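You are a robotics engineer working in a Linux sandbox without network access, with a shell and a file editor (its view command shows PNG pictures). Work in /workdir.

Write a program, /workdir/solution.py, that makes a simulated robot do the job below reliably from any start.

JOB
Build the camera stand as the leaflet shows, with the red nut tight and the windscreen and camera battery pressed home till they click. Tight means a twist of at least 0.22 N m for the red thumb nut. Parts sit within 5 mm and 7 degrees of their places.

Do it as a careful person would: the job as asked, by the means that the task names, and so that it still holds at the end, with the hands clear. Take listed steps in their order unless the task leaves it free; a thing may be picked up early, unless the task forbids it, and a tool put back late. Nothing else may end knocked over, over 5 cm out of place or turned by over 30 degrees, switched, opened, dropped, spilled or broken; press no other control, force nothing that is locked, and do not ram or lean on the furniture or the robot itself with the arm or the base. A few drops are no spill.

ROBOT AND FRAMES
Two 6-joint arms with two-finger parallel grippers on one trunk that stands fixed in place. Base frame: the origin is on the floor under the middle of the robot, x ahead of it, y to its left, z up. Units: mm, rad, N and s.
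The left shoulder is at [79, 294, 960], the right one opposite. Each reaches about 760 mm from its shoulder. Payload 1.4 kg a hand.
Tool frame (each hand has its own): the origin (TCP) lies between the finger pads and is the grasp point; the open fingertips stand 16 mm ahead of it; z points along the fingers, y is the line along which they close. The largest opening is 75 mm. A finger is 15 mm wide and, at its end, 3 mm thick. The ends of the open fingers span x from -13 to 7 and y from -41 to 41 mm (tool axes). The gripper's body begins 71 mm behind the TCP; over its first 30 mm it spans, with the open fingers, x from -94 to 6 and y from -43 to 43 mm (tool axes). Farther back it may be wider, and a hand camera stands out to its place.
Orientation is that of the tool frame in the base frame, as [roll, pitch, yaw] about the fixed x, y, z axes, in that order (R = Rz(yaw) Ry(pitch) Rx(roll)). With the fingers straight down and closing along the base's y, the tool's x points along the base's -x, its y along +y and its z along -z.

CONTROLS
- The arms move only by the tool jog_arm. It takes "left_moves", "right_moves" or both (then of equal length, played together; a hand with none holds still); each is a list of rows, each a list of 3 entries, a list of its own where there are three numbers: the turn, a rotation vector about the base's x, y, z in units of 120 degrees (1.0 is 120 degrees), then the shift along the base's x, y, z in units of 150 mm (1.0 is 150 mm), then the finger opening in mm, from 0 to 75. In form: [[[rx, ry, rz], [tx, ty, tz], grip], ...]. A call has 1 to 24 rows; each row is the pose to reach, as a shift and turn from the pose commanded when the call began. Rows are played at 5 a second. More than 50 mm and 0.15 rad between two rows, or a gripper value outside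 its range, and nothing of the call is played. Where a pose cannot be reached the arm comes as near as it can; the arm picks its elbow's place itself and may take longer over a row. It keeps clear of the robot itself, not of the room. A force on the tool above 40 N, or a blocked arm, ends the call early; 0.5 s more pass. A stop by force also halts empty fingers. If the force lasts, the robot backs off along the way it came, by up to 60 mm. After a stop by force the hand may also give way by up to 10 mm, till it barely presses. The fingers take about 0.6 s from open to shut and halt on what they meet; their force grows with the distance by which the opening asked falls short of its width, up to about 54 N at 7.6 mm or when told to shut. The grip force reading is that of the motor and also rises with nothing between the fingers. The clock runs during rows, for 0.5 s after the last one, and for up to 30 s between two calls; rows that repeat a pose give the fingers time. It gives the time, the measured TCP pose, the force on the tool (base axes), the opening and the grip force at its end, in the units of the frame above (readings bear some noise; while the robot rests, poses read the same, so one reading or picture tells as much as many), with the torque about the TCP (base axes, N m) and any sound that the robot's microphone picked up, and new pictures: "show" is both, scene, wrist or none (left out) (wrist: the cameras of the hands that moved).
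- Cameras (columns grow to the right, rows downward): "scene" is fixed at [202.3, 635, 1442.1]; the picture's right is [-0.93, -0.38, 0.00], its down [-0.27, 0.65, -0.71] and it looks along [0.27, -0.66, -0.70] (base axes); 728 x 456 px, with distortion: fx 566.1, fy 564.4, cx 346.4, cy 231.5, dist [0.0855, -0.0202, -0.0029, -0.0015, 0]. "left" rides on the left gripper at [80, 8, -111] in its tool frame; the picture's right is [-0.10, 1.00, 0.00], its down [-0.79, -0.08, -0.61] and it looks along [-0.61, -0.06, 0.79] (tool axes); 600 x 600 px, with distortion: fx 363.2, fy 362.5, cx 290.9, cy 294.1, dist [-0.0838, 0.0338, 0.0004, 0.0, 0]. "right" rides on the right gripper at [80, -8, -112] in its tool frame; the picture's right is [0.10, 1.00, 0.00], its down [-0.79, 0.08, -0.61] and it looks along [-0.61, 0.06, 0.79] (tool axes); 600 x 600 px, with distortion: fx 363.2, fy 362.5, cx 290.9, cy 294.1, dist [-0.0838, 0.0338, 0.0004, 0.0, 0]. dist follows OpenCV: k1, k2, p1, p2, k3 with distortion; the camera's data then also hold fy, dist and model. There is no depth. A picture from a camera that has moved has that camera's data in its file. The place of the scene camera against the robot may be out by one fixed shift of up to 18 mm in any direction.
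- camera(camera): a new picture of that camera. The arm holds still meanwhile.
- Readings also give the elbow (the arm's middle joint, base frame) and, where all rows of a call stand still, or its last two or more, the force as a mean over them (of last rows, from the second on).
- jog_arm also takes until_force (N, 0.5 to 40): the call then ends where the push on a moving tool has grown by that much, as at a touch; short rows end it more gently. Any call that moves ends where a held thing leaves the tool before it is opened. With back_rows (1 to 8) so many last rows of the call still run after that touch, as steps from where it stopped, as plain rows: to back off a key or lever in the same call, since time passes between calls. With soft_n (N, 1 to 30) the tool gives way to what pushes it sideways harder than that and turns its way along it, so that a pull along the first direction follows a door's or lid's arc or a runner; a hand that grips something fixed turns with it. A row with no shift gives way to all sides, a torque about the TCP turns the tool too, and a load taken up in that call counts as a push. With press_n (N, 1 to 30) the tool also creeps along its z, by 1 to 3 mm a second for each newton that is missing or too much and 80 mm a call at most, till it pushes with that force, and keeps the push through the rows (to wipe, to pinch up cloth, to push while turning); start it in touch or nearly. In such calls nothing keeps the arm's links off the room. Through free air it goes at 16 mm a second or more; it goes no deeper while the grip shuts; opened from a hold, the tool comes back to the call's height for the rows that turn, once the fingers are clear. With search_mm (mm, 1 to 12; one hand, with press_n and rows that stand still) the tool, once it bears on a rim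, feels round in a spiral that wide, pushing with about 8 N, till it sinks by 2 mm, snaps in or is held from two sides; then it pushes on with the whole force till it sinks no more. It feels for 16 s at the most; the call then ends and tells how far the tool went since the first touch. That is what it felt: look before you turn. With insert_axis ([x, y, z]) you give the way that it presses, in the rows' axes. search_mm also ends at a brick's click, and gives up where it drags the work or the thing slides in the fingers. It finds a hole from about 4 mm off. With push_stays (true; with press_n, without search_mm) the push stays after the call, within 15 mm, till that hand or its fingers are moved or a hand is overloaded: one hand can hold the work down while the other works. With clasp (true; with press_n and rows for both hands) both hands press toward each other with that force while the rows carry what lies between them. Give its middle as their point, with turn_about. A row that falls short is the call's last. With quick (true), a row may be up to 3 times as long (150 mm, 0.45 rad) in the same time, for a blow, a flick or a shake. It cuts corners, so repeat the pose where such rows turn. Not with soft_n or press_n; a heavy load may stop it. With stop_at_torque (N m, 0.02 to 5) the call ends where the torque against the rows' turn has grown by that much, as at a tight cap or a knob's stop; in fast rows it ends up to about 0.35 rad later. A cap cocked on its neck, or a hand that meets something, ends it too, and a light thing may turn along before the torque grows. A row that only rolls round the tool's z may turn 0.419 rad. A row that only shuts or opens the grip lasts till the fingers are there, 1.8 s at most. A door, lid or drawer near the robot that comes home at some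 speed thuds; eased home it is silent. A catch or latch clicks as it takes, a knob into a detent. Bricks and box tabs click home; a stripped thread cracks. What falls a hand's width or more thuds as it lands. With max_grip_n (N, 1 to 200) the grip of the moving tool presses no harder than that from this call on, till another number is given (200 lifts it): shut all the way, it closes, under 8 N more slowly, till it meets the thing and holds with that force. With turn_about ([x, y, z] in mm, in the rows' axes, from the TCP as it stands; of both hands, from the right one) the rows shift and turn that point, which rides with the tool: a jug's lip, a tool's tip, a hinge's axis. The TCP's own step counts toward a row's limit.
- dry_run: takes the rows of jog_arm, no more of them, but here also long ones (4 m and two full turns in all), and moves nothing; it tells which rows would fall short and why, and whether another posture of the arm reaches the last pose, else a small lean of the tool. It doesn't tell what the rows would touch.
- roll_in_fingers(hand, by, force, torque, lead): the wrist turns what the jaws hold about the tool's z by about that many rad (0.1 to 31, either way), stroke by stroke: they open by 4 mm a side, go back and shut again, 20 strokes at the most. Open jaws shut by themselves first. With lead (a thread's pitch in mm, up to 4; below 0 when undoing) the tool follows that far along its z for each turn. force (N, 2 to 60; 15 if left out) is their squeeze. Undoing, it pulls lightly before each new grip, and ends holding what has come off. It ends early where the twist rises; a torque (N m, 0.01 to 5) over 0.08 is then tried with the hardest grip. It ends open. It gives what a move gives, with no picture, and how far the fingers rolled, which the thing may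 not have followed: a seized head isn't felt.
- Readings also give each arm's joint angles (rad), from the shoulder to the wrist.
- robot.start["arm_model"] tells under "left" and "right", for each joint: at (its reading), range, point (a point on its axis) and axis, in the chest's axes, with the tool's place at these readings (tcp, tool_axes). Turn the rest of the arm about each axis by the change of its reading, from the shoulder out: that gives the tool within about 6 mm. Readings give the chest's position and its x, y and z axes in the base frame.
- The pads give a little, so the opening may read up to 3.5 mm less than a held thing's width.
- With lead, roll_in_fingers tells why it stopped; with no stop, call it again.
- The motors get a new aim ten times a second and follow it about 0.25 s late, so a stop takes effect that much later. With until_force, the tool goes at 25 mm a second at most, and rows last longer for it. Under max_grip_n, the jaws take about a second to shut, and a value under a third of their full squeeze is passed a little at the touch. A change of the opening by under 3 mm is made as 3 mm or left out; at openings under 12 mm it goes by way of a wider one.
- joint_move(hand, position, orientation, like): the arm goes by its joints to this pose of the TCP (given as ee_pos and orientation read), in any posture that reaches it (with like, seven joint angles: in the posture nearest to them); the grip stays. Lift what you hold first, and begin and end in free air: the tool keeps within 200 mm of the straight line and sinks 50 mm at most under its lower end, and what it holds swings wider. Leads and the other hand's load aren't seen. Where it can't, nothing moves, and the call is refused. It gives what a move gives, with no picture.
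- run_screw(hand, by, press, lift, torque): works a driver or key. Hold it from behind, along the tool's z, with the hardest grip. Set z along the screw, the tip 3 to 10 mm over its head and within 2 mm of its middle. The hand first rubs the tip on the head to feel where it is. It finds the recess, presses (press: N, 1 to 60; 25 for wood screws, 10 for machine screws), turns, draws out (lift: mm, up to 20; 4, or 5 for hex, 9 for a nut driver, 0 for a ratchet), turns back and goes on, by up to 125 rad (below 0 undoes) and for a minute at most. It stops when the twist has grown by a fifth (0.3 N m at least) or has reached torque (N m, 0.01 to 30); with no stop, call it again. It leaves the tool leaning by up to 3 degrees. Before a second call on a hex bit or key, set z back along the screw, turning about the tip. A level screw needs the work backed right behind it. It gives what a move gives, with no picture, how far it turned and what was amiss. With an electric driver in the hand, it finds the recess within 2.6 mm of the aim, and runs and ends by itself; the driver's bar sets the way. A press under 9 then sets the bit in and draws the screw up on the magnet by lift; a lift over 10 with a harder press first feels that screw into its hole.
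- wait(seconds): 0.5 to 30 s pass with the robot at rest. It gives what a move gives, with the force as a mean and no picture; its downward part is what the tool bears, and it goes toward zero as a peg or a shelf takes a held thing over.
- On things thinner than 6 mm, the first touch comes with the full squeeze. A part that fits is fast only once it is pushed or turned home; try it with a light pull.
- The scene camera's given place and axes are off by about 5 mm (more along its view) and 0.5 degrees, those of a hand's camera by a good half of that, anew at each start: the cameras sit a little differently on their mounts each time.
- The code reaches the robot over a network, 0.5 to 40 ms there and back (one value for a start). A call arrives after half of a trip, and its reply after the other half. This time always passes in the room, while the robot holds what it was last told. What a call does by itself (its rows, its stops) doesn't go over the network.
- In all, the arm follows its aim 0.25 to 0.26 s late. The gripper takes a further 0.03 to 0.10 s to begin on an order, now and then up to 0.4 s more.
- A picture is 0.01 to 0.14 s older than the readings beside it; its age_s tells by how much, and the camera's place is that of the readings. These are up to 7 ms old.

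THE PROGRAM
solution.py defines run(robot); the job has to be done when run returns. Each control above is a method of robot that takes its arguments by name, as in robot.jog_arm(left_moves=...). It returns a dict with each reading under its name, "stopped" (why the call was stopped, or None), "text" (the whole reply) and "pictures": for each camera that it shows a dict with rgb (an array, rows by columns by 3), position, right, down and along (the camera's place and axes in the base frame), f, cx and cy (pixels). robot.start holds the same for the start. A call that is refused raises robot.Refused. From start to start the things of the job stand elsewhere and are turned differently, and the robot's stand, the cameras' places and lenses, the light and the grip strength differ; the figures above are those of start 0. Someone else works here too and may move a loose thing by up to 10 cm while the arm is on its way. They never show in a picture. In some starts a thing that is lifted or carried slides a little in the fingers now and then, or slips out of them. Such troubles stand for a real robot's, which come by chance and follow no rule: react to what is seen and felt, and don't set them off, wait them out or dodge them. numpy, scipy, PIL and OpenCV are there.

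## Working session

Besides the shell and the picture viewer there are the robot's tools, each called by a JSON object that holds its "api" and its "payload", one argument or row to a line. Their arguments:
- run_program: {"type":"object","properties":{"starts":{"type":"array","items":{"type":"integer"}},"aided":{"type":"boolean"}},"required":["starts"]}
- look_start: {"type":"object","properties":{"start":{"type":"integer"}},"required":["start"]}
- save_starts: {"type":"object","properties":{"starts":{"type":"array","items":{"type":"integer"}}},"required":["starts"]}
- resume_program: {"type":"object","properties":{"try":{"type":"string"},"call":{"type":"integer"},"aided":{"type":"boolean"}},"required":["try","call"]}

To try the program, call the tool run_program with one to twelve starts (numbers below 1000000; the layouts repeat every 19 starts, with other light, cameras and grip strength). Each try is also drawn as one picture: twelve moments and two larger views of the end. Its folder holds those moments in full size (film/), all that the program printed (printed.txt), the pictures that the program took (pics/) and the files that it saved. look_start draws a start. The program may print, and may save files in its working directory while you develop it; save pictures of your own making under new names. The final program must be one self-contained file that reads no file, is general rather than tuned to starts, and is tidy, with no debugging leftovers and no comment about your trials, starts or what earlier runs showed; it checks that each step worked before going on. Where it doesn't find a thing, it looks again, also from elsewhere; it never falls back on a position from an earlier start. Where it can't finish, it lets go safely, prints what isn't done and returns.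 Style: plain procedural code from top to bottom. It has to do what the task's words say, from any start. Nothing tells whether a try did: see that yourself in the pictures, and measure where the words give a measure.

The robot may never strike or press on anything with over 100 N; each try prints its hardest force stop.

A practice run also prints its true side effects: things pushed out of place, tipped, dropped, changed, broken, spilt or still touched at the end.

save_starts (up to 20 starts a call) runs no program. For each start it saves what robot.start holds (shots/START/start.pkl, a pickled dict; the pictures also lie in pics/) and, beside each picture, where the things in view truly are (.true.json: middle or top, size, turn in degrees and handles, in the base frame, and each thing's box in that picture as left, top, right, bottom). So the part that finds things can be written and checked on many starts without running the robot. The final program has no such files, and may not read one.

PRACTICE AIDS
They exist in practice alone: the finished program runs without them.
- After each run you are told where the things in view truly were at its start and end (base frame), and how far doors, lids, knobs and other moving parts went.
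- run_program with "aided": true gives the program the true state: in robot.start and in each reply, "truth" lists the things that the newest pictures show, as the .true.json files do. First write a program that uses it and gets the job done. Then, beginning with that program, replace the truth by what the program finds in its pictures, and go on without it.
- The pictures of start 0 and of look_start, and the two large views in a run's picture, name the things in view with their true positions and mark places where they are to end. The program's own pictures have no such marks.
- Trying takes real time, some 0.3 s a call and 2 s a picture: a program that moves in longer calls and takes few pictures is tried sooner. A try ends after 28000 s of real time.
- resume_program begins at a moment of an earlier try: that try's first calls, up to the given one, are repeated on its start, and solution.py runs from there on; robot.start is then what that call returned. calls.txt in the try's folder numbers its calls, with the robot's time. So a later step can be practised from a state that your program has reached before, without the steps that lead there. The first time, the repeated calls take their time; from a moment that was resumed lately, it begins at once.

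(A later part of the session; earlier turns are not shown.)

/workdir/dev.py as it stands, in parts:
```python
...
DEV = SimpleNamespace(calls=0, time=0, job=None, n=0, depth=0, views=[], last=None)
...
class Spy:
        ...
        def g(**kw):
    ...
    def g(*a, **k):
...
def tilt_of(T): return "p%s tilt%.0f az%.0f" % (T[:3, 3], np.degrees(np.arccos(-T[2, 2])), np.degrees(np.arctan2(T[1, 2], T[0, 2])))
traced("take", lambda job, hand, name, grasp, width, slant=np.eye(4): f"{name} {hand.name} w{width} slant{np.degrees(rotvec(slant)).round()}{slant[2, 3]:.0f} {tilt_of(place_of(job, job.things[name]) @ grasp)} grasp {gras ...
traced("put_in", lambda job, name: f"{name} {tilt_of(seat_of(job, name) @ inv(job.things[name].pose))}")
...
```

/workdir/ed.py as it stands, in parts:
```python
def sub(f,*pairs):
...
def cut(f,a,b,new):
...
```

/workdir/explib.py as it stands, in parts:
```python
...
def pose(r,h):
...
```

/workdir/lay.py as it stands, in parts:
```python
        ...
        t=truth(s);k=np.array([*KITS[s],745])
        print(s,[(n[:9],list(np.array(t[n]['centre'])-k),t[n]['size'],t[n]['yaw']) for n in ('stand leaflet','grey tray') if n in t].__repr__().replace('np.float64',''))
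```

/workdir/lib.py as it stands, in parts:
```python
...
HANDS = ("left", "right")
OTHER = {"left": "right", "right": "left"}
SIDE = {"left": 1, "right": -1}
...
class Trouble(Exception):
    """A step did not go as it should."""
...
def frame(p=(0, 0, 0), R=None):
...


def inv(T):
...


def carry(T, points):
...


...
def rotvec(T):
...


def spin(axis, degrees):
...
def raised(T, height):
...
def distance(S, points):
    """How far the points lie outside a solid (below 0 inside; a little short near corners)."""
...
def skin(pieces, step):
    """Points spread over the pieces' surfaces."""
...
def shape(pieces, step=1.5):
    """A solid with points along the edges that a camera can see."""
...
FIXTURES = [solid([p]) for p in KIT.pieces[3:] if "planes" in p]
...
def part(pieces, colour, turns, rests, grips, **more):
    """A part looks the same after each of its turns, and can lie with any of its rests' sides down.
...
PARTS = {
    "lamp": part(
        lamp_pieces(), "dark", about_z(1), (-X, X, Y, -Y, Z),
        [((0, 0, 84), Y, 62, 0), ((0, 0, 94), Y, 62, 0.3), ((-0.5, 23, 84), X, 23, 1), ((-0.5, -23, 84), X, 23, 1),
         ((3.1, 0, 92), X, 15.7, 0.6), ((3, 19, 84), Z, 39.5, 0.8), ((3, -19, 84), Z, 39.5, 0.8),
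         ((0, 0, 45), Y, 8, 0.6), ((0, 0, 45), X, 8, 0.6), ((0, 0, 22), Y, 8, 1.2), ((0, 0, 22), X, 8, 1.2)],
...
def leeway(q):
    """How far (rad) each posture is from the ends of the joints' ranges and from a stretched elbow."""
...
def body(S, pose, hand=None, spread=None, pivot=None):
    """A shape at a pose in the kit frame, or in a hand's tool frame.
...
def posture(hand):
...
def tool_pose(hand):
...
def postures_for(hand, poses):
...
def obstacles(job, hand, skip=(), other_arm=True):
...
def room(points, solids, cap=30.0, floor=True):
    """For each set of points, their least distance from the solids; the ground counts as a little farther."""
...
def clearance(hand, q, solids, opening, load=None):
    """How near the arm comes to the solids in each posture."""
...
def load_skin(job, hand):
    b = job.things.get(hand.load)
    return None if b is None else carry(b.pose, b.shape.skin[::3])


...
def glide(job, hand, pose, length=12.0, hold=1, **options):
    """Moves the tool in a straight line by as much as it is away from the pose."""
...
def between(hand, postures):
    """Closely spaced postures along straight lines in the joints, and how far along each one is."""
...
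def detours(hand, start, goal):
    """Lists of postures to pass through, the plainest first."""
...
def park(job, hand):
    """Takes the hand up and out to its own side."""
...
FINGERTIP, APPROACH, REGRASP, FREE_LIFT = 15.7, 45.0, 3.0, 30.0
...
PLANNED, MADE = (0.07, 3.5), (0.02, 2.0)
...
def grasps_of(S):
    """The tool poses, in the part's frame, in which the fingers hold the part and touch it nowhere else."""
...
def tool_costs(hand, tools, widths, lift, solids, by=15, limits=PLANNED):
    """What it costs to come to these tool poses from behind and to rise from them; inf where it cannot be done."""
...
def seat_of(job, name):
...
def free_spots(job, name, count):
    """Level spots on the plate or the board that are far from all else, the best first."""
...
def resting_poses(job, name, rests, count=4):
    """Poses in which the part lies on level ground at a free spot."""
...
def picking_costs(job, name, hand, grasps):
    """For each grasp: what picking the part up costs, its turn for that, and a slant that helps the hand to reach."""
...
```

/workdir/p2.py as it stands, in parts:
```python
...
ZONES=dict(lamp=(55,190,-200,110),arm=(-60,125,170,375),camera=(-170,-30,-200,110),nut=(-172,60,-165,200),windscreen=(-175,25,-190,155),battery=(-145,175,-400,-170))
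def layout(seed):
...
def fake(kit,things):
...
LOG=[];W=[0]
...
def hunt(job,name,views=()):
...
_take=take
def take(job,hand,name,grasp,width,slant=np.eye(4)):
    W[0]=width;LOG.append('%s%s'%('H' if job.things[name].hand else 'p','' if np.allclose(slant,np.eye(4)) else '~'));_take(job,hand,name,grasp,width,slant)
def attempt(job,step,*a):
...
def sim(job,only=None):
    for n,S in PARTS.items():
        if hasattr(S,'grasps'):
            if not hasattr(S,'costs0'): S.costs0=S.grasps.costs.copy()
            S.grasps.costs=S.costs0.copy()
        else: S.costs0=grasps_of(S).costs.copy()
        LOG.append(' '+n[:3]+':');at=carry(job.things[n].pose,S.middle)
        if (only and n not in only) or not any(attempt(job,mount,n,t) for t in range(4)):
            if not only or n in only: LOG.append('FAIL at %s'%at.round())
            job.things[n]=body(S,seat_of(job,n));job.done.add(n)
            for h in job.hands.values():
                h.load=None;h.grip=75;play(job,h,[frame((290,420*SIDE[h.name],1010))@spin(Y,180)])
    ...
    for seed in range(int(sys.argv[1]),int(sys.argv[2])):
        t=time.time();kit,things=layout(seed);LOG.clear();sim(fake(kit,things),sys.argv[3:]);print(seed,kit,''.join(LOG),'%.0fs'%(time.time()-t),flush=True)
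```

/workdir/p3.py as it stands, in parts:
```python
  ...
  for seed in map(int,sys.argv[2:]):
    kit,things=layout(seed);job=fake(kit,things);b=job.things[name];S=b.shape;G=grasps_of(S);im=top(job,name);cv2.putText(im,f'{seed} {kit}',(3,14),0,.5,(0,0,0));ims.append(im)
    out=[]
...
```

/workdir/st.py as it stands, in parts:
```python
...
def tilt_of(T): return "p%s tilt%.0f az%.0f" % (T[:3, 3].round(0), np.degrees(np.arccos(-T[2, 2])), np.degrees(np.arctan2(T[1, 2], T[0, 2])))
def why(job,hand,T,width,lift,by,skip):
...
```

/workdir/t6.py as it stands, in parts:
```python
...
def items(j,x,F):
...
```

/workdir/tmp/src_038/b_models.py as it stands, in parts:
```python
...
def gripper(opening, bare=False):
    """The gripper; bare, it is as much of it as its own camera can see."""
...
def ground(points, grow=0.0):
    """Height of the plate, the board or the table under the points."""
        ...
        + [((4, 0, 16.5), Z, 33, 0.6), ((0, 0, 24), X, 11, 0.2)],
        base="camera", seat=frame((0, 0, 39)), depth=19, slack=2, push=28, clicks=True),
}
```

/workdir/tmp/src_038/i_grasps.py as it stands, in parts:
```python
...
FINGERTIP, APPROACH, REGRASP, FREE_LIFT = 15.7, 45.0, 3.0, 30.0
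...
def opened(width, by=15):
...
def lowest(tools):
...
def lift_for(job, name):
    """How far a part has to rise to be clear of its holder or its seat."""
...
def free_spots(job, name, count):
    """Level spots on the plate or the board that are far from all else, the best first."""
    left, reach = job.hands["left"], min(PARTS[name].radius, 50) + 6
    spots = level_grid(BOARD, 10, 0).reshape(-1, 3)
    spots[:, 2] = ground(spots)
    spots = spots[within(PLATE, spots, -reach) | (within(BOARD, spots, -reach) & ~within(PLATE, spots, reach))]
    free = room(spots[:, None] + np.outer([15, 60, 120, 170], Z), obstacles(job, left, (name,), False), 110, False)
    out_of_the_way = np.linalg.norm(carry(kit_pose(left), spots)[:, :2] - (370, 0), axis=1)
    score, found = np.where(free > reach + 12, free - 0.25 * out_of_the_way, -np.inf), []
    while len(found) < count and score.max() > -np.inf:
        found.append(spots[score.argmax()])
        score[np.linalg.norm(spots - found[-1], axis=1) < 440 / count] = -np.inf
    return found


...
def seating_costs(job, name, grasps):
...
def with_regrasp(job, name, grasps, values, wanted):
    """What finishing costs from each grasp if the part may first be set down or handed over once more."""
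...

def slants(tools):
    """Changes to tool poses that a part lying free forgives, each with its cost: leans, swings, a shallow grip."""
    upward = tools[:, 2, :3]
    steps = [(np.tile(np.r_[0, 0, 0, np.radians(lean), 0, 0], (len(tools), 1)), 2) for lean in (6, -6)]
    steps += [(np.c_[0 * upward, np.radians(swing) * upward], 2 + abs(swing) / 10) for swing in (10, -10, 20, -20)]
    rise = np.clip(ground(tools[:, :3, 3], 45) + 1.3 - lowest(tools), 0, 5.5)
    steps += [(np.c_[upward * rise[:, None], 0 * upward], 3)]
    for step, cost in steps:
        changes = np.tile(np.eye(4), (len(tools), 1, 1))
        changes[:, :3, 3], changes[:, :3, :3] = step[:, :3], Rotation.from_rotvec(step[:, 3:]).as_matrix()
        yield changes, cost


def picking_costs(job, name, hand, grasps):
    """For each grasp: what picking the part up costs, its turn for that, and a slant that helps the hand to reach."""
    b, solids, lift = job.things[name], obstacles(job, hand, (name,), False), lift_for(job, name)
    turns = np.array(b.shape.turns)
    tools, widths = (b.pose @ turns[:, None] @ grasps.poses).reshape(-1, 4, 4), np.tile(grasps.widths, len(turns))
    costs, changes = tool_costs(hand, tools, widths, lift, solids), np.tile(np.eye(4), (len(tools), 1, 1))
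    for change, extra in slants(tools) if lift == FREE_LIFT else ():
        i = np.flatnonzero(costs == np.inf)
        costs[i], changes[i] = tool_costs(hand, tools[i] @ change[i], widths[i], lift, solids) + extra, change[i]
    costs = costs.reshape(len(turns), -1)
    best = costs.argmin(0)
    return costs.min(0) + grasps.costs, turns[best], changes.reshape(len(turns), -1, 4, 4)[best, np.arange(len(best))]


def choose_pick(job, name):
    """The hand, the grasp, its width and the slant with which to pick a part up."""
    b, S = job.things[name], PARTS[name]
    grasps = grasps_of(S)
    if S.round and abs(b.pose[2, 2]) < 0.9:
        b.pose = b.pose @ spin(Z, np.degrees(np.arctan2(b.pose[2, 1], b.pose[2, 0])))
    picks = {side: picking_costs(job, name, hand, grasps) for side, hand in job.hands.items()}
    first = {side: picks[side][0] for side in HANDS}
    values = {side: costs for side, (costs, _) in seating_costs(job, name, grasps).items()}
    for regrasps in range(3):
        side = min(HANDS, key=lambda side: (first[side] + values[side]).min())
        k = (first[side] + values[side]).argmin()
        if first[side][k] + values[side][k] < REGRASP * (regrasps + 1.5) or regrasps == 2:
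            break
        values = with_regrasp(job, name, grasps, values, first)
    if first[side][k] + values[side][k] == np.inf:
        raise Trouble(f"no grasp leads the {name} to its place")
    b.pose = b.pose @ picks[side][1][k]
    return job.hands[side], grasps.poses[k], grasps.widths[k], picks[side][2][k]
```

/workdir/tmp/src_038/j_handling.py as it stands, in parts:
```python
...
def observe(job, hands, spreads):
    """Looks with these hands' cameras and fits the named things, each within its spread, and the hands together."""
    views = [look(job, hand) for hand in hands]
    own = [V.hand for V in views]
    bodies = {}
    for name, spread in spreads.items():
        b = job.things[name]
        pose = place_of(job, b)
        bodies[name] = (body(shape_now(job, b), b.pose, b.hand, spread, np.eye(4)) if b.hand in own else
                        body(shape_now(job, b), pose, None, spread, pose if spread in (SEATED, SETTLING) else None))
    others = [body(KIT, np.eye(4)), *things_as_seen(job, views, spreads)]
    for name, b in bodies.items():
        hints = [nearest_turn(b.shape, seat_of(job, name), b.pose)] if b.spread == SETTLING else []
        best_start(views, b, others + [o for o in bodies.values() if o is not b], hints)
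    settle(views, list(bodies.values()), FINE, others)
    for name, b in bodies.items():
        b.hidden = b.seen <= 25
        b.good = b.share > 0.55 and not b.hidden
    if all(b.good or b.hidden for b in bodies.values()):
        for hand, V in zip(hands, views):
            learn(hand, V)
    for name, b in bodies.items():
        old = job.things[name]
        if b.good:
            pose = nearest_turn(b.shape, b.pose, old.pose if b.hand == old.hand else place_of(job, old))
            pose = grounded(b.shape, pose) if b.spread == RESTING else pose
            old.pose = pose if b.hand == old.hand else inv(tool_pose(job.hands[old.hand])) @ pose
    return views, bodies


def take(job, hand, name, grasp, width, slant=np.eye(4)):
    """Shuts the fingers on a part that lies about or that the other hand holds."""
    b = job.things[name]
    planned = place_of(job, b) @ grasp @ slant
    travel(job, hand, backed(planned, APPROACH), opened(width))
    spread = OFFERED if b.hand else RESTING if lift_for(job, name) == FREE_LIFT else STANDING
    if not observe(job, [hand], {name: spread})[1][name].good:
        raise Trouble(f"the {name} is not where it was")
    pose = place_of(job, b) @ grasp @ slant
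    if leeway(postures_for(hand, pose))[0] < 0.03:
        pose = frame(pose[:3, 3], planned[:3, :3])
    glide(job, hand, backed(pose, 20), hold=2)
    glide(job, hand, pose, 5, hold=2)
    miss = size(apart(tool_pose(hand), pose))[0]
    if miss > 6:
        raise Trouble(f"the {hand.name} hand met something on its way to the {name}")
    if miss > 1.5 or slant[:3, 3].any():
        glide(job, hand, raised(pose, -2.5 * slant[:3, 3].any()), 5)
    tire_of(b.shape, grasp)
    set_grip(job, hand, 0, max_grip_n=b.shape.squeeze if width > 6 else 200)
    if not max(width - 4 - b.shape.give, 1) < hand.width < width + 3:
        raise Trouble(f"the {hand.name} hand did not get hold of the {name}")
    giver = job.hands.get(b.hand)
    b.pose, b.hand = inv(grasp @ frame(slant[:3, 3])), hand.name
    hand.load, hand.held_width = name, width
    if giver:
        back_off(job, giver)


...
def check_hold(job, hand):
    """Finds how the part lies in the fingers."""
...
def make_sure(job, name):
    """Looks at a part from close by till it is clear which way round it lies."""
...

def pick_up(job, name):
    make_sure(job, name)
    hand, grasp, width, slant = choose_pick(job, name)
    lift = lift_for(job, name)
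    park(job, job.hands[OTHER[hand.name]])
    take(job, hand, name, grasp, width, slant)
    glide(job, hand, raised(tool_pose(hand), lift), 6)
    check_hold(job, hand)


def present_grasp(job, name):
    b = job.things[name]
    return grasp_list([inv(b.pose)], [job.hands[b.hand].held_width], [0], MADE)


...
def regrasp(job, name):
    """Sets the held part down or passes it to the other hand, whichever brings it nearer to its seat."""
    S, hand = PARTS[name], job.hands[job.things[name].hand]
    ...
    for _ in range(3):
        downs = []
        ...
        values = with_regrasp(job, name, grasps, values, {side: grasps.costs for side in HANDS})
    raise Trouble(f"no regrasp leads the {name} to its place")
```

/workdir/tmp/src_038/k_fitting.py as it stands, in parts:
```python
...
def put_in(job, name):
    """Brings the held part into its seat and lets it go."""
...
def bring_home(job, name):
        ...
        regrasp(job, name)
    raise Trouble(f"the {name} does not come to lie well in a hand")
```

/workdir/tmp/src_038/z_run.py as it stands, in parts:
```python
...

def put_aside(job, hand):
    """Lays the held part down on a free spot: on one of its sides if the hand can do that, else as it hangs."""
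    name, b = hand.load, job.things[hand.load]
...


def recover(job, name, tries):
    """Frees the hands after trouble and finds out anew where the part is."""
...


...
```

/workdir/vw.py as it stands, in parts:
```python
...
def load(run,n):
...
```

View /workdir/tmp/m.png

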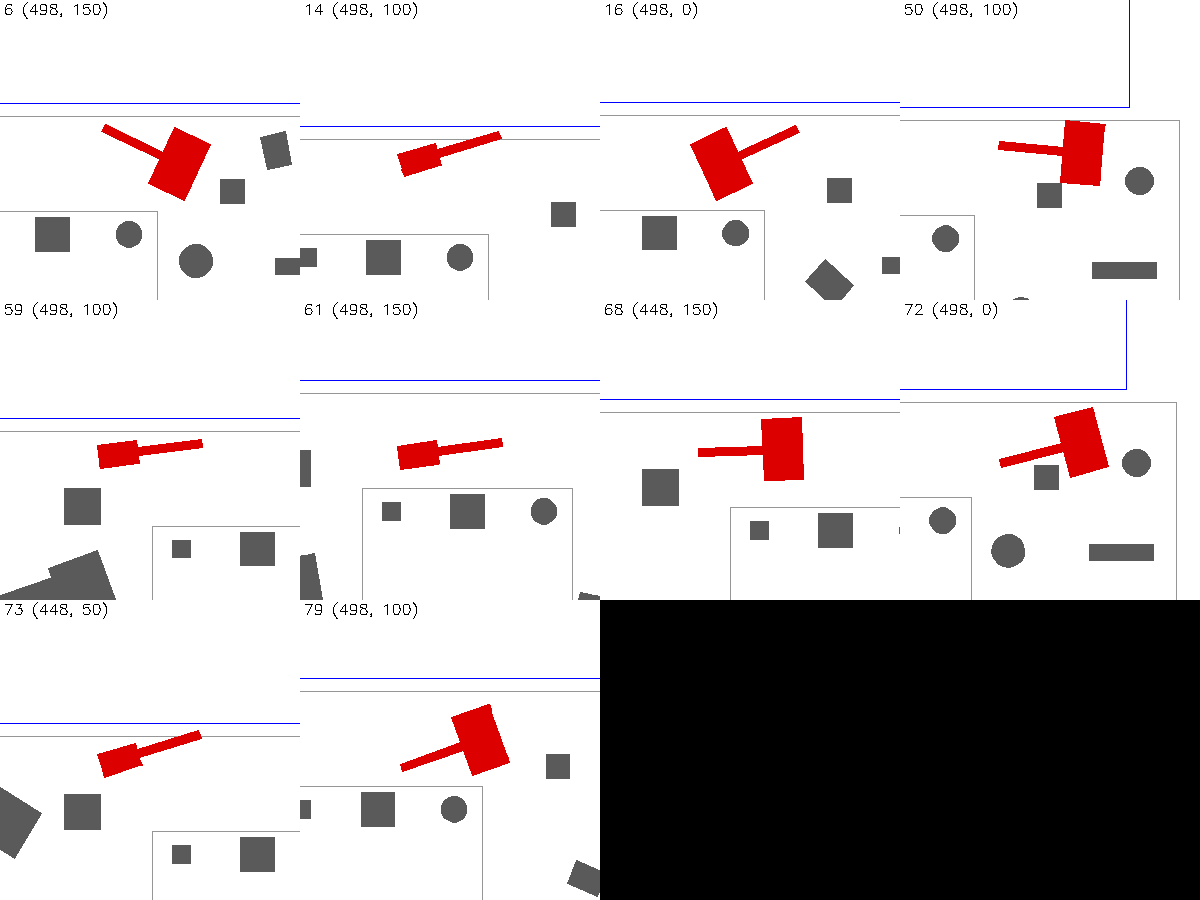

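```bash
cd /workdir && cat > p4.py <<'E'
"""python p4.py FIRST LAST [parts]: layouts in which a part has no pick at all"""
from p2 import *
bad={};n_=0
for seed in range(int(sys.argv[1]),int(sys.argv[2])):
    f=f'tmp/lay/{seed}.pkl'
    if not os.path.exists(f): pickle.dump(layout(seed),open(f,'wb'))
    kit,things=pickle.load(open(f,'rb'));job=fake(kit,things)
    for n,S in PARTS.items():
        if n in (sys.argv[3:] or ZONES):
            b=job.things[n]
            if S.round and abs(b.pose[2,2])<.9: b.pose=b.pose@spin(Z,np.degrees(np.arctan2(b.pose[2,1],b.pose[2,0])))
            hs=sorted(job.hands.values(),key=lambda h:-SIDE[h.name]*(b.pose[1,3]+kit[1]))
            if not any(np.isfinite(picking_costs(job,n,h,grasps_of(S))[0]).any() for h in hs): bad.setdefault(n,[]).append(seed)
        job.things[n]=body(S,seat_of(job,n));job.done.add(n)
print(bad)
E
mkdir -p tmp/lay; time (python p4.py 0 100 & python p4.py 100 200; wait)
```

```text
Still running in the background as job /tmp/bash_jobs.1000/873a5a7c6cfb (pid 10759).
```

```bash
cd /workdir && cat /tmp/bash_jobs.1000/873a5a7c6cfb/std*; sed -i 's/^    kit,things=layout(seed);job=fake/    kit,things=pickle.load(open(f"tmp\/lay\/{seed}.pkl","rb"));job=fake/' p3.py; sed -i 's/kit,things=layout(seed);LOG/kit,things=pickle.load(open(f"tmp\/lay\/{seed}.pkl","rb"));LOG/' p2.py
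```

```text
real	15m49.970s
user	29m58.042s
sys	0m38.424s
{'lamp': [142, 186], 'battery': [163]}
{'lamp': [50, 59, 72, 73]}
```

```bash
cd /workdir && cat > p5.py <<'E'
from p2 import *
for name,seed in [('lamp',s) for s in (50,59,72,73,142,186)]+[('battery',163)]:
    kit,things=pickle.load(open(f'tmp/lay/{seed}.pkl','rb'));job=fake(kit,things)
    for n in list(PARTS)[:list(PARTS).index(name)]: job.things[n]=body(PARTS[n],seat_of(job,n));job.done.add(n)
    b=job.things[name];S=b.shape;G=grasps_of(S);print(seed,kit,name,carry(b.pose,S.middle).round(),b.pose[2,:3].round(1))
    for h in job.hands.values():
        tools=np.concatenate([b.pose@T@G.poses for T in S.turns]);W=np.tile(G.widths,len(S.turns));solids=obstacles(job,h,(name,),False);up=tools[:,2,:3];out=[]
        def n(steps,lim=PLANNED):
            c=[]
            for st in steps:
                ch=np.tile(np.eye(4),(len(tools),1,1));ch[:,:3,:3]=Rotation.from_rotvec(np.radians(st)*np.ones((len(tools),1))).as_matrix()
                c.append(tool_costs(h,tools@ch,W,30,solids,15,lim))
            ok=np.isfinite(c).any(0);return sorted(set(W[ok].astype(int).tolist()))
        for tag,steps,lim in [('made',[0*X],MADE),('pitch',[7.5*Y,-7.5*Y],PLANNED),*[(f'lean{a}',[a*X,-a*X],PLANNED) for a in (12,20,30,45)],*[(f'swing{a}',[a*up,-a*up],PLANNED) for a in (30,40)]]:
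            r=n(steps,lim)
            if r: out.append(f'{tag}{r}')
        print('   ',h.name,*out)
E
time python p5.py
```

```text
50 (498, 100) lamp [ 150. -181.   11.] [1. 0. 0.]
    left lean45[8]
    right lean30[8] lean45[8]
59 (498, 100) lamp [161. 107.  31.] [ 0. -1.  0.]
    left lean30[8, 39] lean45[8, 23]
    right
72 (498, 0) lamp [ 132. -184.   11.] [1. 0. 0.]
    left
    right lean20[8, 39] swing40[8]
73 (448, 50) lamp [166. 107.  31.] [ 0. -1.  0.]
    left lean20[39] lean45[8, 23] swing30[39] swing40[39]
    right lean45[8]
142 (498, 0) lamp [142.  98.  11.] [1. 0. 0.]
    left
    right
186 (498, 0) lamp [158. -47.  11.] [-1.  0.  0.]
    left swing30[62] swing40[39, 62]
    right lean45[8] swing30[39] swing40[39]
163 (498, 150) battery [ 139. -208.    6.] [-1.  0.  0.]
    left
    right swing30[33] swing40[25]
real	0m11.552s
user	0m11.143s
sys	0m0.357s
```

```bash
cd /workdir && cat > tmp/e.py <<'E'
import sys; sys.path.insert(0,'/workdir')
from ed import *
cut('src/i_grasps.py','def slants(tools):','def choose_pick',
'''def slants(tools):
    """Changes to tool poses that help a hand to reach a part that lies free, each with its cost.

    Small leans and swings and a shallow grip do no harm; the large ones only serve to fetch the part nearer.
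    """
    upward, sideward = tools[:, 2, :3], np.tile(X, (len(tools), 1))
    rise = np.clip(ground(tools[:, :3, 3], 45) + 1.3 - lowest(tools), 0, 5.5)
    for axis, degrees, shift, cost in (
            (sideward, 6, 0, 2), (upward, 10, 0, 3), (upward, 20, 0, 4), (upward, 0, rise[:, None], 3),
            (sideward, 22, 0, 10), (upward, 30, 0, 11), (sideward, 33, 0, 11), (upward, 40, 0, 12),
            (sideward, 45, 0, 12)):
        for angle in {degrees, -degrees}:
            changes = np.tile(np.eye(4), (len(tools), 1, 1))
            changes[:, :3, 3] = shift * upward
            changes[:, :3, :3] = Rotation.from_rotvec(np.radians(angle) * axis).as_matrix()
            yield changes, cost


def is_askew(slant):
    return np.degrees(np.linalg.norm(rotvec(slant))) > 21


def straddles(b, tool, width):
    """Whether the open fingers come round a part without touching it."""
    points = carry(inv(tool) @ b.pose, b.shape.skin[::2])
    return distance(gripper(opened(width)), np.vstack([points, points + 20 * Z])).min() > 1.5


def picking_costs(job, name, hand, grasps):
    """For each grasp: what picking the part up costs, its turn for that, and a slant that helps the hand to reach."""
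    b, solids, lift = job.things[name], obstacles(job, hand, (name,), False), lift_for(job, name)
    turns = np.array(b.shape.turns)
    tools, widths = (b.pose @ turns[:, None] @ grasps.poses).reshape(-1, 4, 4), np.tile(grasps.widths, len(turns))
    costs, changes = tool_costs(hand, tools, widths, lift, solids), np.tile(np.eye(4), (len(tools), 1, 1))
    for change, extra in slants(tools) if lift == FREE_LIFT else ():
        if is_askew(change[0]) and costs.min() < extra:
            break
        i = np.flatnonzero(costs == np.inf)
        costs[i], changes[i] = tool_costs(hand, tools[i] @ change[i], widths[i], lift, solids) + extra, change[i]
        for k in i[costs[i] < np.inf] if is_askew(change[0]) else ():
            costs[k] = costs[k] if straddles(b, tools[k] @ change[k], widths[k]) else np.inf
    costs = costs.reshape(len(turns), -1)
    best = costs.argmin(0)
    return costs.min(0) + grasps.costs, turns[best], changes.reshape(len(turns), -1, 4, 4)[best, np.arange(len(best))]


''')
cut('src/i_grasps.py','    values = {side: costs for side, (costs, _) in seating_costs(job, name, grasps).items()}\n    for regrasps','    b.pose = b.pose @ picks',
'''    if min(costs.min() for costs in first.values()) == np.inf:
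        raise Trouble(f"no hand can get at the {name}")
    values = {side: costs for side, (costs, _) in seating_costs(job, name, grasps).items()}
    for regrasps in range(3):
        totals = {side: first[side] + np.minimum(values[side], 5 * REGRASP) for side in HANDS}
        side = min(HANDS, key=lambda side: totals[side].min())
        k = totals[side].argmin()
        if totals[side][k] < REGRASP * (regrasps + 1.5) or regrasps == 2 or is_askew(picks[side][2][k]):
            break
        values = with_regrasp(job, name, grasps, values,
                              {side: np.minimum(first[side], grasps.costs + 20) for side in HANDS})
''')
s=open('/workdir/src/z_run.py').read();i=s.index('def put_aside');j=s.index('def recover');aside=s[i:j]
open('/workdir/src/z_run.py','w').write(s[:i]+s[j:])
sub('src/j_handling.py',
'''    if not max(width - 4 - b.shape.give, 1) < hand.width < width + 3:''',
'''    if not max(width - 4 - b.shape.give, 1) < hand.width < width + (12 if is_askew(slant) else 3):''',
'''    b.pose, b.hand = inv(grasp @ frame(slant[:3, 3])), hand.name''',
'''    b.pose, b.hand = inv(grasp @ (slant if is_askew(slant) else frame(slant[:3, 3]))), hand.name''',
'''def pick_up(job, name):
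''',aside+'''def pick_up(job, name):
    """Lifts a part; one that could only be pinched askew is laid down again where there is more room."""
''',
'''    glide(job, hand, raised(tool_pose(hand), lift), 6)
    check_hold(job, hand)
''','''    glide(job, hand, raised(tool_pose(hand), lift), 6)
    if is_askew(slant):
        put_aside(job, hand)
        hunt(job, name)
    else:
        check_hold(job, hand)
''',
'''    raise Trouble(f"no regrasp leads the {name} to its place")''','''    put_aside(job, hand)
    hunt(job, name)''')
cut('src/k_fitting.py','''    b = job.things[name]
    for _ in range(6):''','    raise Trouble(f"the {name} does not come to lie','''    for _ in range(10):
        b = job.things[name]
        if b.hand is None:
            pick_up(job, name)
            continue
        (cost,), (turned,) = seating_costs(job, name, present_grasp(job, name))[b.hand]
        if cost < np.inf:
            b.pose = b.pose @ inv(turned)
            return put_in(job, name)
        regrasp(job, name)
''')
sub('src/b_models.py','''        base="camera", seat=frame((0, 0, 39)), depth=19''','''        holder=(-90, -250, 0, 10), base="camera", seat=frame((0, 0, 39)), depth=19''')
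E
python tmp/e.py && python mk.py && python lint.py && sed -i "s/LOG.append('%s%s'%('H' if job.things\[name\].hand else 'p','' if np.allclose(slant,np.eye(4)) else '~'))/LOG.append('%s%s'%('H' if job.things[name].hand else 'p','' if np.allclose(slant,np.eye(4)) else '!' if is_askew(slant) else '~'))/" p2.py && cat >> p2.py <<'E'
E
sed -i "s/for seed in range(int(sys.argv\[1\]),int(sys.argv\[2\])):/for seed in (map(int,sys.argv[1].split(',')) if sys.argv[2]=='-' else range(int(sys.argv[1]),int(sys.argv[2]))):/" p2.py
(python p2.py 6,14,16,50,59,61,142 - lamp & python p2.py 68,72,73,79,186 - lamp;python p2.py 163 - battery; wait) 2>&1 | sed 's/ [a-z]*: / /g; s/ [a-z]*: / /g' | cut -c1-250
```

```text
unused global run
attrs never read set()
no docstring []
68 (448, 150)  lam:pHH pos: bat: 22s
72 (498, 0)  lam:<pick_up: no hand can get at the lamp><pick_up: no hand can get at the lamp><pick_up: no hand can get at the lamp><pick_up: no hand can get at the lamp>FAIL at [ 132. -184.   11.] pos: bat: 3s
73 (448, 50)  lam:p!pH pos: bat: 11s
79 (498, 100)  lam:p~HH pos: bat: 16s
186 (498, 0)  lam:<pick_up: no hand can get at the lamp><pick_up: no hand can get at the lamp><pick_up: no hand can get at the lamp><pick_up: no hand can get at the lamp>FAIL at [158. -47.  11.] pos: bat: 5s
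6 (498, 150)  lam:p<regrasp: there is no place to lay the lamp down><regrasp: there is no place to lay the lamp down><recover: there is no place to lay the lamp down><regrasp: there is no place to lay the lamp down>FAIL at [146. -98.  11.] pos: bat: 
163 (498, 150)  win: cam: bat:<pick_up: no hand can get at the battery><pick_up: no hand can get at the battery><pick_up: no hand can get at the battery><pick_up: no hand can get at the battery>FAIL at [ 139. -208.    6.] 11s
14 (498, 100)  lam:pHH pos: bat: 22s
16 (498, 0)  lam:pHH pos: bat: 15s
50 (498, 100)  lam:<pick_up: no hand can get at the lamp><pick_up: no hand can get at the lamp><pick_up: no hand can get at the lamp><pick_up: no hand can get at the lamp>FAIL at [ 150. -181.   11.] pos: bat: 3s
59 (498, 100)  lam:p!pH pos: bat: 6s
61 (498, 150)  lam:p~HH pos: bat: 16s
142 (498, 0)  lam:<pick_up: no hand can get at the lamp><pick_up: no hand can get at the lamp><pick_up: no hand can get at the lamp><pick_up: no hand can get at the lamp>FAIL at [142.  98.  11.] pos: bat: 3s
```

```bash
cd /workdir && cat > p6.py <<'E'
from p2 import *
from collections import Counter
def rough(job,name,h,N=40000,lim=PLANNED):
    b=job.things[name];S=b.shape;rng=np.random.default_rng(0)
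    tools=np.tile(np.eye(4),(N,1,1));tools[:,:3,:3]=Rotation.random(N,rng).as_matrix();tools=tools[(tools[:,2,2]<-.4)]
    tips=carry(b.pose,S.skin[rng.integers(len(S.skin),size=len(tools))])+rng.normal(size=(len(tools),3))*3
    k=rng.integers(len(S.grips),size=len(tools));pts=np.array([g[0] for g in S.grips],float)[k];ax=np.array([g[1] for g in S.grips])[k];W=np.array([g[2] for g in S.grips],float)[k]
    tools[:,:3,3]=carry(b.pose,pts+rng.normal(size=pts.shape)*6*(1-np.abs(ax)))-tools[:,:3,2]*(FINGERTIP-rng.uniform(1,13,len(tools)))[:,None]
    ang=np.degrees(np.arccos(np.abs(((ax@b.pose[:3,:3].T)*tools[:,:3,1]).sum(1))))
    ok=(ang<46)&(leeway(postures_for(h,tools))>lim[0]);tools,W,ang=tools[ok],W[ok],ang[ok]
    out=Counter()
    for by in (10,15,28):
        c=tool_costs(h,tools,W,30,obstacles(job,h,(name,),False),by,lim)
        for T,w,a in zip(tools[c<np.inf],W[c<np.inf],ang[c<np.inf]):
            P=carry(inv(T)@b.pose,S.skin[::2])
            if distance(gripper(opened(w,by)),np.vstack([P,P+20*Z])).min()>1.5:
                pad=P[(np.abs(P[:,0])<6)&(P[:,2]<FINGERTIP-1.5)&(P[:,2]>-10)&(np.abs(P[:,1])<opened(w,by)/2)]
                if len(pad) and np.ptp(pad[:,1])>w-3: out[(int(w),int(a//10*10),by)]+=1
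    return sorted(out.items())
for name,seed in [('lamp',s) for s in (50,72,142,186)]+[('battery',163)]:
    kit,things=pickle.load(open(f'tmp/lay/{seed}.pkl','rb'));job=fake(kit,things)
    for n in list(PARTS)[:list(PARTS).index(name)]: job.things[n]=body(PARTS[n],seat_of(job,n));job.done.add(n)
    for h in job.hands.values(): print(seed,h.name,' '.join('w%d a%d by%d:%d'%(*k,v) for k,v in rough(job,name,h,300000)),flush=True)
E
time python p6.py; cat > tmp/q.py <<'E'
import sys; sys.path.insert(0,'/workdir')
from p2 import *
from st import why
kit,things=pickle.load(open('tmp/lay/6.pkl','rb'));job=fake(kit,things);lib.pick_up(job,'lamp');b=job.things['lamp'];h=job.hands[b.hand];print(h.name,tilt_of(tool_pose(h)),h.held_width,free_spots(job,'lamp',6))
ps=resting_poses(job,'lamp',b.shape.rests[:2],6);print(len(ps))
for p in ps:
    T=raised(p,3)@inv(b.pose)
    if T[2,2]<0 and leeway(postures_for(h,T))[0]>-.1: print(why(job,h,T,40,30,10,('lamp',)))
E
python tmp/q.py | cut -c1-200 | sed 's/np.float64//g' | head -20
```

```text
50 left w8 a40 by15:2
50 right w8 a20 by10:1 w8 a20 by15:2 w8 a30 by10:1 w8 a30 by15:5 w8 a40 by28:1 w39 a0 by10:1 w39 a0 by15:1 w39 a30 by10:1 w39 a30 by15:1 w39 a30 by28:1 w39 a40 by28:1
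72 left 
72 right w8 a20 by10:2 w8 a20 by15:4 w8 a20 by28:2 w8 a30 by15:3 w8 a30 by28:4 w8 a40 by28:3 w39 a10 by10:1 w39 a10 by15:1 w39 a20 by15:1 w39 a20 by28:3 w39 a30 by28:1 w62 a10 by10:4 w62 a10 by15:4 w62 a10 by28:4 w62 a20 by15:1 w62 a20 by28:1
142 left w8 a30 by10:1 w8 a30 by15:3 w8 a30 by28:2 w8 a40 by15:1
142 right 
186 left w62 a10 by10:1 w62 a10 by15:1 w62 a10 by28:1
186 right w8 a30 by10:3 w8 a30 by15:8 w8 a30 by28:2 w8 a40 by10:1 w8 a40 by15:2 w8 a40 by28:2 w39 a0 by10:1 w39 a0 by15:1 w39 a10 by10:1 w39 a10 by15:2 w39 a10 by28:2 w39 a30 by28:1
163 left 
163 right w25 a40 by15:1 w25 a40 by28:1
left p[ 107. -115.   47.] tilt45 az-25 39.5 []
0
real	0m44.324s
user	0m42.130s
sys	0m2.180s
```

```bash
cd /workdir && cat > tmp/e.py <<'E'
import sys; sys.path.insert(0,'/workdir')
from ed import *
old=open('/workdir/tmp/src_038/i_grasps.py').read()
cut('src/i_grasps.py','def slants(tools):','def choose_pick',old[old.index('def slants(tools):'):old.index('def choose_pick')])
sub('src/i_grasps.py','''    """The hand, the grasp, its width and the slant with which to pick a part up."""''','''    """The hand, the grasp, its width and the slant with which to pick a part up; None if no hand can."""''',
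'''        raise Trouble(f"no hand can get at the {name}")
''','''        return None
''',' or is_askew(picks[side][2][k]):',':',
'np.where(free > reach + 12, free','np.where(free > 0.6 * reach, free')
open('/workdir/src/i_grasps.py','a').write('''

def pinches(S, pose, count):
    """Random tool poses whose fingers close within 45 degrees of one of a part's grips; their widths and angles."""
    chance = np.random.default_rng(0)
    grips = [(carry(pose @ T, point), (pose @ T)[:3, :3] @ axis, width)
             for T in S.turns for point, axis, width, _ in S.grips]
    chosen = chance.integers(len(grips), size=count)
    points, axes, widths = (np.array(column, float)[chosen] for column in zip(*grips))
    tools = np.tile(np.eye(4), (count, 1, 1))
    tools[:, :3, :3] = Rotation.random(count, chance).as_matrix()
    tools[:, :3, 3] = (points + np.cross(axes, chance.normal(size=(count, 3)) * 6)
                       - tools[:, :3, 2] * chance.uniform(3, 13, (count, 1)))
    angles = np.degrees(np.arccos(np.minimum(np.abs((axes * tools[:, :3, 1]).sum(1)), 1)))
    keep = (angles < 45) & (tools[:, 2, 2] < -0.3)
    return tools[keep], widths[keep], angles[keep]


def choose_pinch(job, name):
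    """A hand, a grasp and a width that are too crude to build with, but will do to lift a part."""
    b = job.things[name]
    tools, widths, angles = pinches(b.shape, b.pose, 400000)
    costs = np.array([tool_costs(hand, tools, widths, FREE_LIFT, None) for hand in job.hands.values()]) + angles / 20
    order = np.argwhere(costs < np.inf)[np.argsort(costs[costs < np.inf])]
    solids = {side: obstacles(job, hand, (name,), False) for side, hand in job.hands.items()}
    for side, k in ((HANDS[h], k) for h, k in order):
        points = carry(inv(tools[k]) @ b.pose, b.shape.skin)
        held = points[(np.abs(points[:, 0]) < 5) & (points[:, 2] < FINGERTIP - 2.5) & (points[:, 2] > -10), 1]
        if (len(held) > 3 and np.ptp(held) > widths[k] - 1 and abs(held.min() + held.max()) < 8
                and distance(gripper(opened(widths[k])), np.vstack([points, points + 20 * Z])).min() > 2
                and tool_costs(job.hands[side], tools[[k]], widths[[k]], FREE_LIFT, solids[side])[0] < np.inf):
            return job.hands[side], inv(b.pose) @ tools[k], widths[k]
    raise Trouble(f"no hand can get at the {name}")
''')
sub('src/j_handling.py',
'''def take(job, hand, name, grasp, width, slant=np.eye(4)):''','''def take(job, hand, name, grasp, width, slant=np.eye(4), excess=3):''',
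'''width + (12 if is_askew(slant) else 3):''','''width + excess:''',
'''(slant if is_askew(slant) else frame(slant[:3, 3]))''','''frame(slant[:3, 3])''')
cut('src/j_handling.py','def pick_up(job, name):','def present_grasp','''def fetch(job, name):
    """Takes a part out of a tight spot and lays it down where there is more room."""
    hand, grasp, width = choose_pinch(job, name)
    park(job, job.hands[OTHER[hand.name]])
    take(job, hand, name, grasp, width, excess=12)
    glide(job, hand, raised(tool_pose(hand), FREE_LIFT), 6)
    put_aside(job, hand)
    hunt(job, name)


def pick_up(job, name):
    make_sure(job, name)
    pick, lift = choose_pick(job, name), lift_for(job, name)
    if pick is None:
        return fetch(job, name)
    hand, grasp, width, slant = pick
    park(job, job.hands[OTHER[hand.name]])
    take(job, hand, name, grasp, width, slant)
    glide(job, hand, raised(tool_pose(hand), lift), 6)
    check_hold(job, hand)


''')
sub('p2.py',"def take(job,hand,name,grasp,width,slant=np.eye(4)):","def take(job,hand,name,grasp,width,slant=np.eye(4),excess=3):","'' if np.allclose(slant,np.eye(4)) else '!' if is_askew(slant) else '~'","'!%d'%width if excess>3 else '' if np.allclose(slant,np.eye(4)) else '~'","LOG.append(' '+n[:3]+':');","LOG.append(' '+n[:3]+':' if not only or n in only else '');")
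sub('dev.py','width, slant=np.eye(4): f"{name} {hand.name} w{width}','width, slant=np.eye(4), excess=3: f"{name} {hand.name} w{width}{\' PINCH\' * (excess > 3)}')
E
python tmp/e.py && python mk.py && python lint.py; (python p2.py 6,50,59,142 - lamp & python p2.py 72,73,186 - lamp;python p2.py 163 - battery; wait) 2>&1 | cut -c1-250
```

```text
unused global run
attrs never read set()
no docstring ['pick_up']
6 (498, 150)  lam:pp 12s
72 (498, 0)  lam:p!39pH 17s
50 (498, 100)  lam:p!8pH 10s
59 (498, 100)  lam:p!8pH 13s
73 (448, 50)  lam:p!39pH 22s
186 (498, 0)  lam:p!39p 3s
142 (498, 0)  lam:p!8pH 14s
163 (498, 150)  bat:p!33p~ 16s
```

```bash
cd /workdir && cat > pinch.py <<'E'

# practice test: the first pick of the lamp is made by a crude pinch
_choose_pick2, _pinches2, FORCED = choose_pick, pinches, {"lamp"}
def choose_pick(job, name):
    if name in FORCED and lift_for(job, name) == FREE_LIFT:
        FORCED.discard(name); return None
    return _choose_pick2(job, name)
def pinches(S, pose, count):
    tools, w, a = _pinches2(S, pose, count); odd = int(abs(DEV.job.robot.start["left_ee_pos"][0] * 10)) % 3
    keep = (a > 28) & (w < 10) if odd else (a > 18) & (w > 10)
    return tools[keep], w[keep], a[keep]
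E
cat > tmp/q.py <<'E'
import sys; sys.path.insert(0,'/workdir')
from p2 import *
_travel=lib.travel
def travel(job,hand,pose,opening=None):
    try: return _travel(job,hand,pose,opening)
    except Trouble:
        start,goal=posture(hand),postures_for(hand,pose)[0];solids,load=obstacles(job,hand),load_skin(job,hand);w=max(hand.width,hand.grip if opening is None else opening)
        print(hand.name,hand.load,'from',tilt_of(tool_pose(hand)),start.round(1),'to',tilt_of(pose),goal.round(1),'other',tool_pose(job.hands[OTHER[hand.name]])[:3,3].round())
        names=['fix']*len(FIXTURES)+['leaflet','tray','shelf']+[n for n,b in job.things.items() if b.hand!=hand.name]+['ogrip','olinks']
        for tag,q in (('start',start),('goal',goal)):
            c=[clearance(hand,q[None],[s],w,load)[0] for s in solids];print('  ',tag,[(names[k],round(float(c[k]),1)) for k in np.argsort(c)[:2]])
        res=[]
        for th in detours(hand,start,goal):
            if th and leeway(np.array(th)).min()<min(0,leeway(start[None])[0]-.01): continue
            q,al=between(hand,[start,*th,goal]);fr=clearance(hand,q,solids,w,load);nd=np.minimum(20,np.minimum(fr[0]-1+.2*al,fr[-1]-1+.2*(al[-1]-al)));k=(fr-nd).argmin();res.append(((fr-nd)[k],al[k],al[-1],fr[k],q[k]))
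        r=max(res,key=lambda r:r[0]);c=[clearance(hand,r[4][None],[s],w,load)[0] for s in solids];print('   best',np.round(r[:4]),names[int(np.argmin(c))],len(res))
        raise
lib.travel=travel
for seed,n in eval(sys.argv[1]):
    kit,things=pickle.load(open(f'tmp/lay/{seed}.pkl','rb'));LOG.clear();sim(fake(kit,things),[n]);print(seed,''.join(LOG),flush=True)
E
cp tmp/q.py p7.py; python p7.py "[(0,'battery'),(20,'battery'),(53,'camera')]" > tmp/a.txt & python p7.py "[(73,'arm'),(77,'camera'),(77,'battery')]" > tmp/b.txt; wait; cat tmp/a.txt tmp/b.txt; python mk.py add=pinch.py stop=lamp
```

```text
right battery from p[-122.  -15.   50.] tilt30 az120 [0.5 0.7 1.9 0.6 1.  1.5] to p[-33.   0. 271.] tilt60 az0 [0.9 0.2 1.7 0.4 2.3 0.6] other [-158.  420.  263.]
   start [('arm', 19.2), ('windscreen', 24.7)]
   goal [('camera', 20.0), ('fix', 30.0)]
   best [ -10.  126. 1394.   10.] camera 145
0  bat:pp<travel: no free way for the right arm>
right battery from p[  69. -377.   47.] tilt15 az-6 [-0.2  0.8  1.4  0.6  1.6 -0.1] to p[-134.   -8.   47.] tilt15 az60 [ 0.9  0.6  1.9  0.5  1.5 -0.2] other [-158.  420.  263.]
   start [('fix', 30.0), ('fix', 30.0)]
   goal [('arm', 12.0), ('camera', 19.2)]
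   best [ -9. 713. 761.  11.] arm 144
right battery from p[  69. -377.   81.] tilt15 az-6 [-0.2  0.8  1.4  0.7  1.6 -0.1] to p[-138.   -4.   47.] tilt15 az30 [0.9 0.6 1.9 0.5 1.7 0.3] other [-158.  420.  263.]
   start [('fix', 30.0), ('fix', 30.0)]
   goal [('arm', 10.6), ('shelf', 12.1)]
   best [-15. 724. 774.   5.] arm 142
20  bat:p<travel: no free way for the right arm><travel: no free way for the right arm>p
left camera from p[-116.  102.   80.] tilt45 az85 [ 0.7  0.9  1.5  1.2  2.2 -0.8] to p[-18.   2. 252.] tilt45 az-90 [0.1 0.6 1.3 1.1 0.8 1.7] other [-208. -520.  263.]
   start [('arm', 7.5), ('fix', 30.0)]
   goal [('arm', 14.0), ('fix', 30.0)]
   best [  -9.   62. 1593.   10.] arm 124
53  cam:p~<travel: no free way for the left arm>
73  arm:p
77  cam:p
left battery from p[-122.   15.   50.] tilt30 az-120 [0.5 0.7 1.9 0.6 1.  1.5] to p[-33.   0. 271.] tilt60 az-0 [0.9 0.2 1.7 0.4 2.3 0.6] other [-158. -420.  265.]
   start [('arm', 19.2), ('lamp', 24.7)]
   goal [('camera', 20.0), ('fix', 30.0)]
   best [ -9. 160. 799.  11.] fix 145
77  bat:pp<travel: no free way for the left arm>
```

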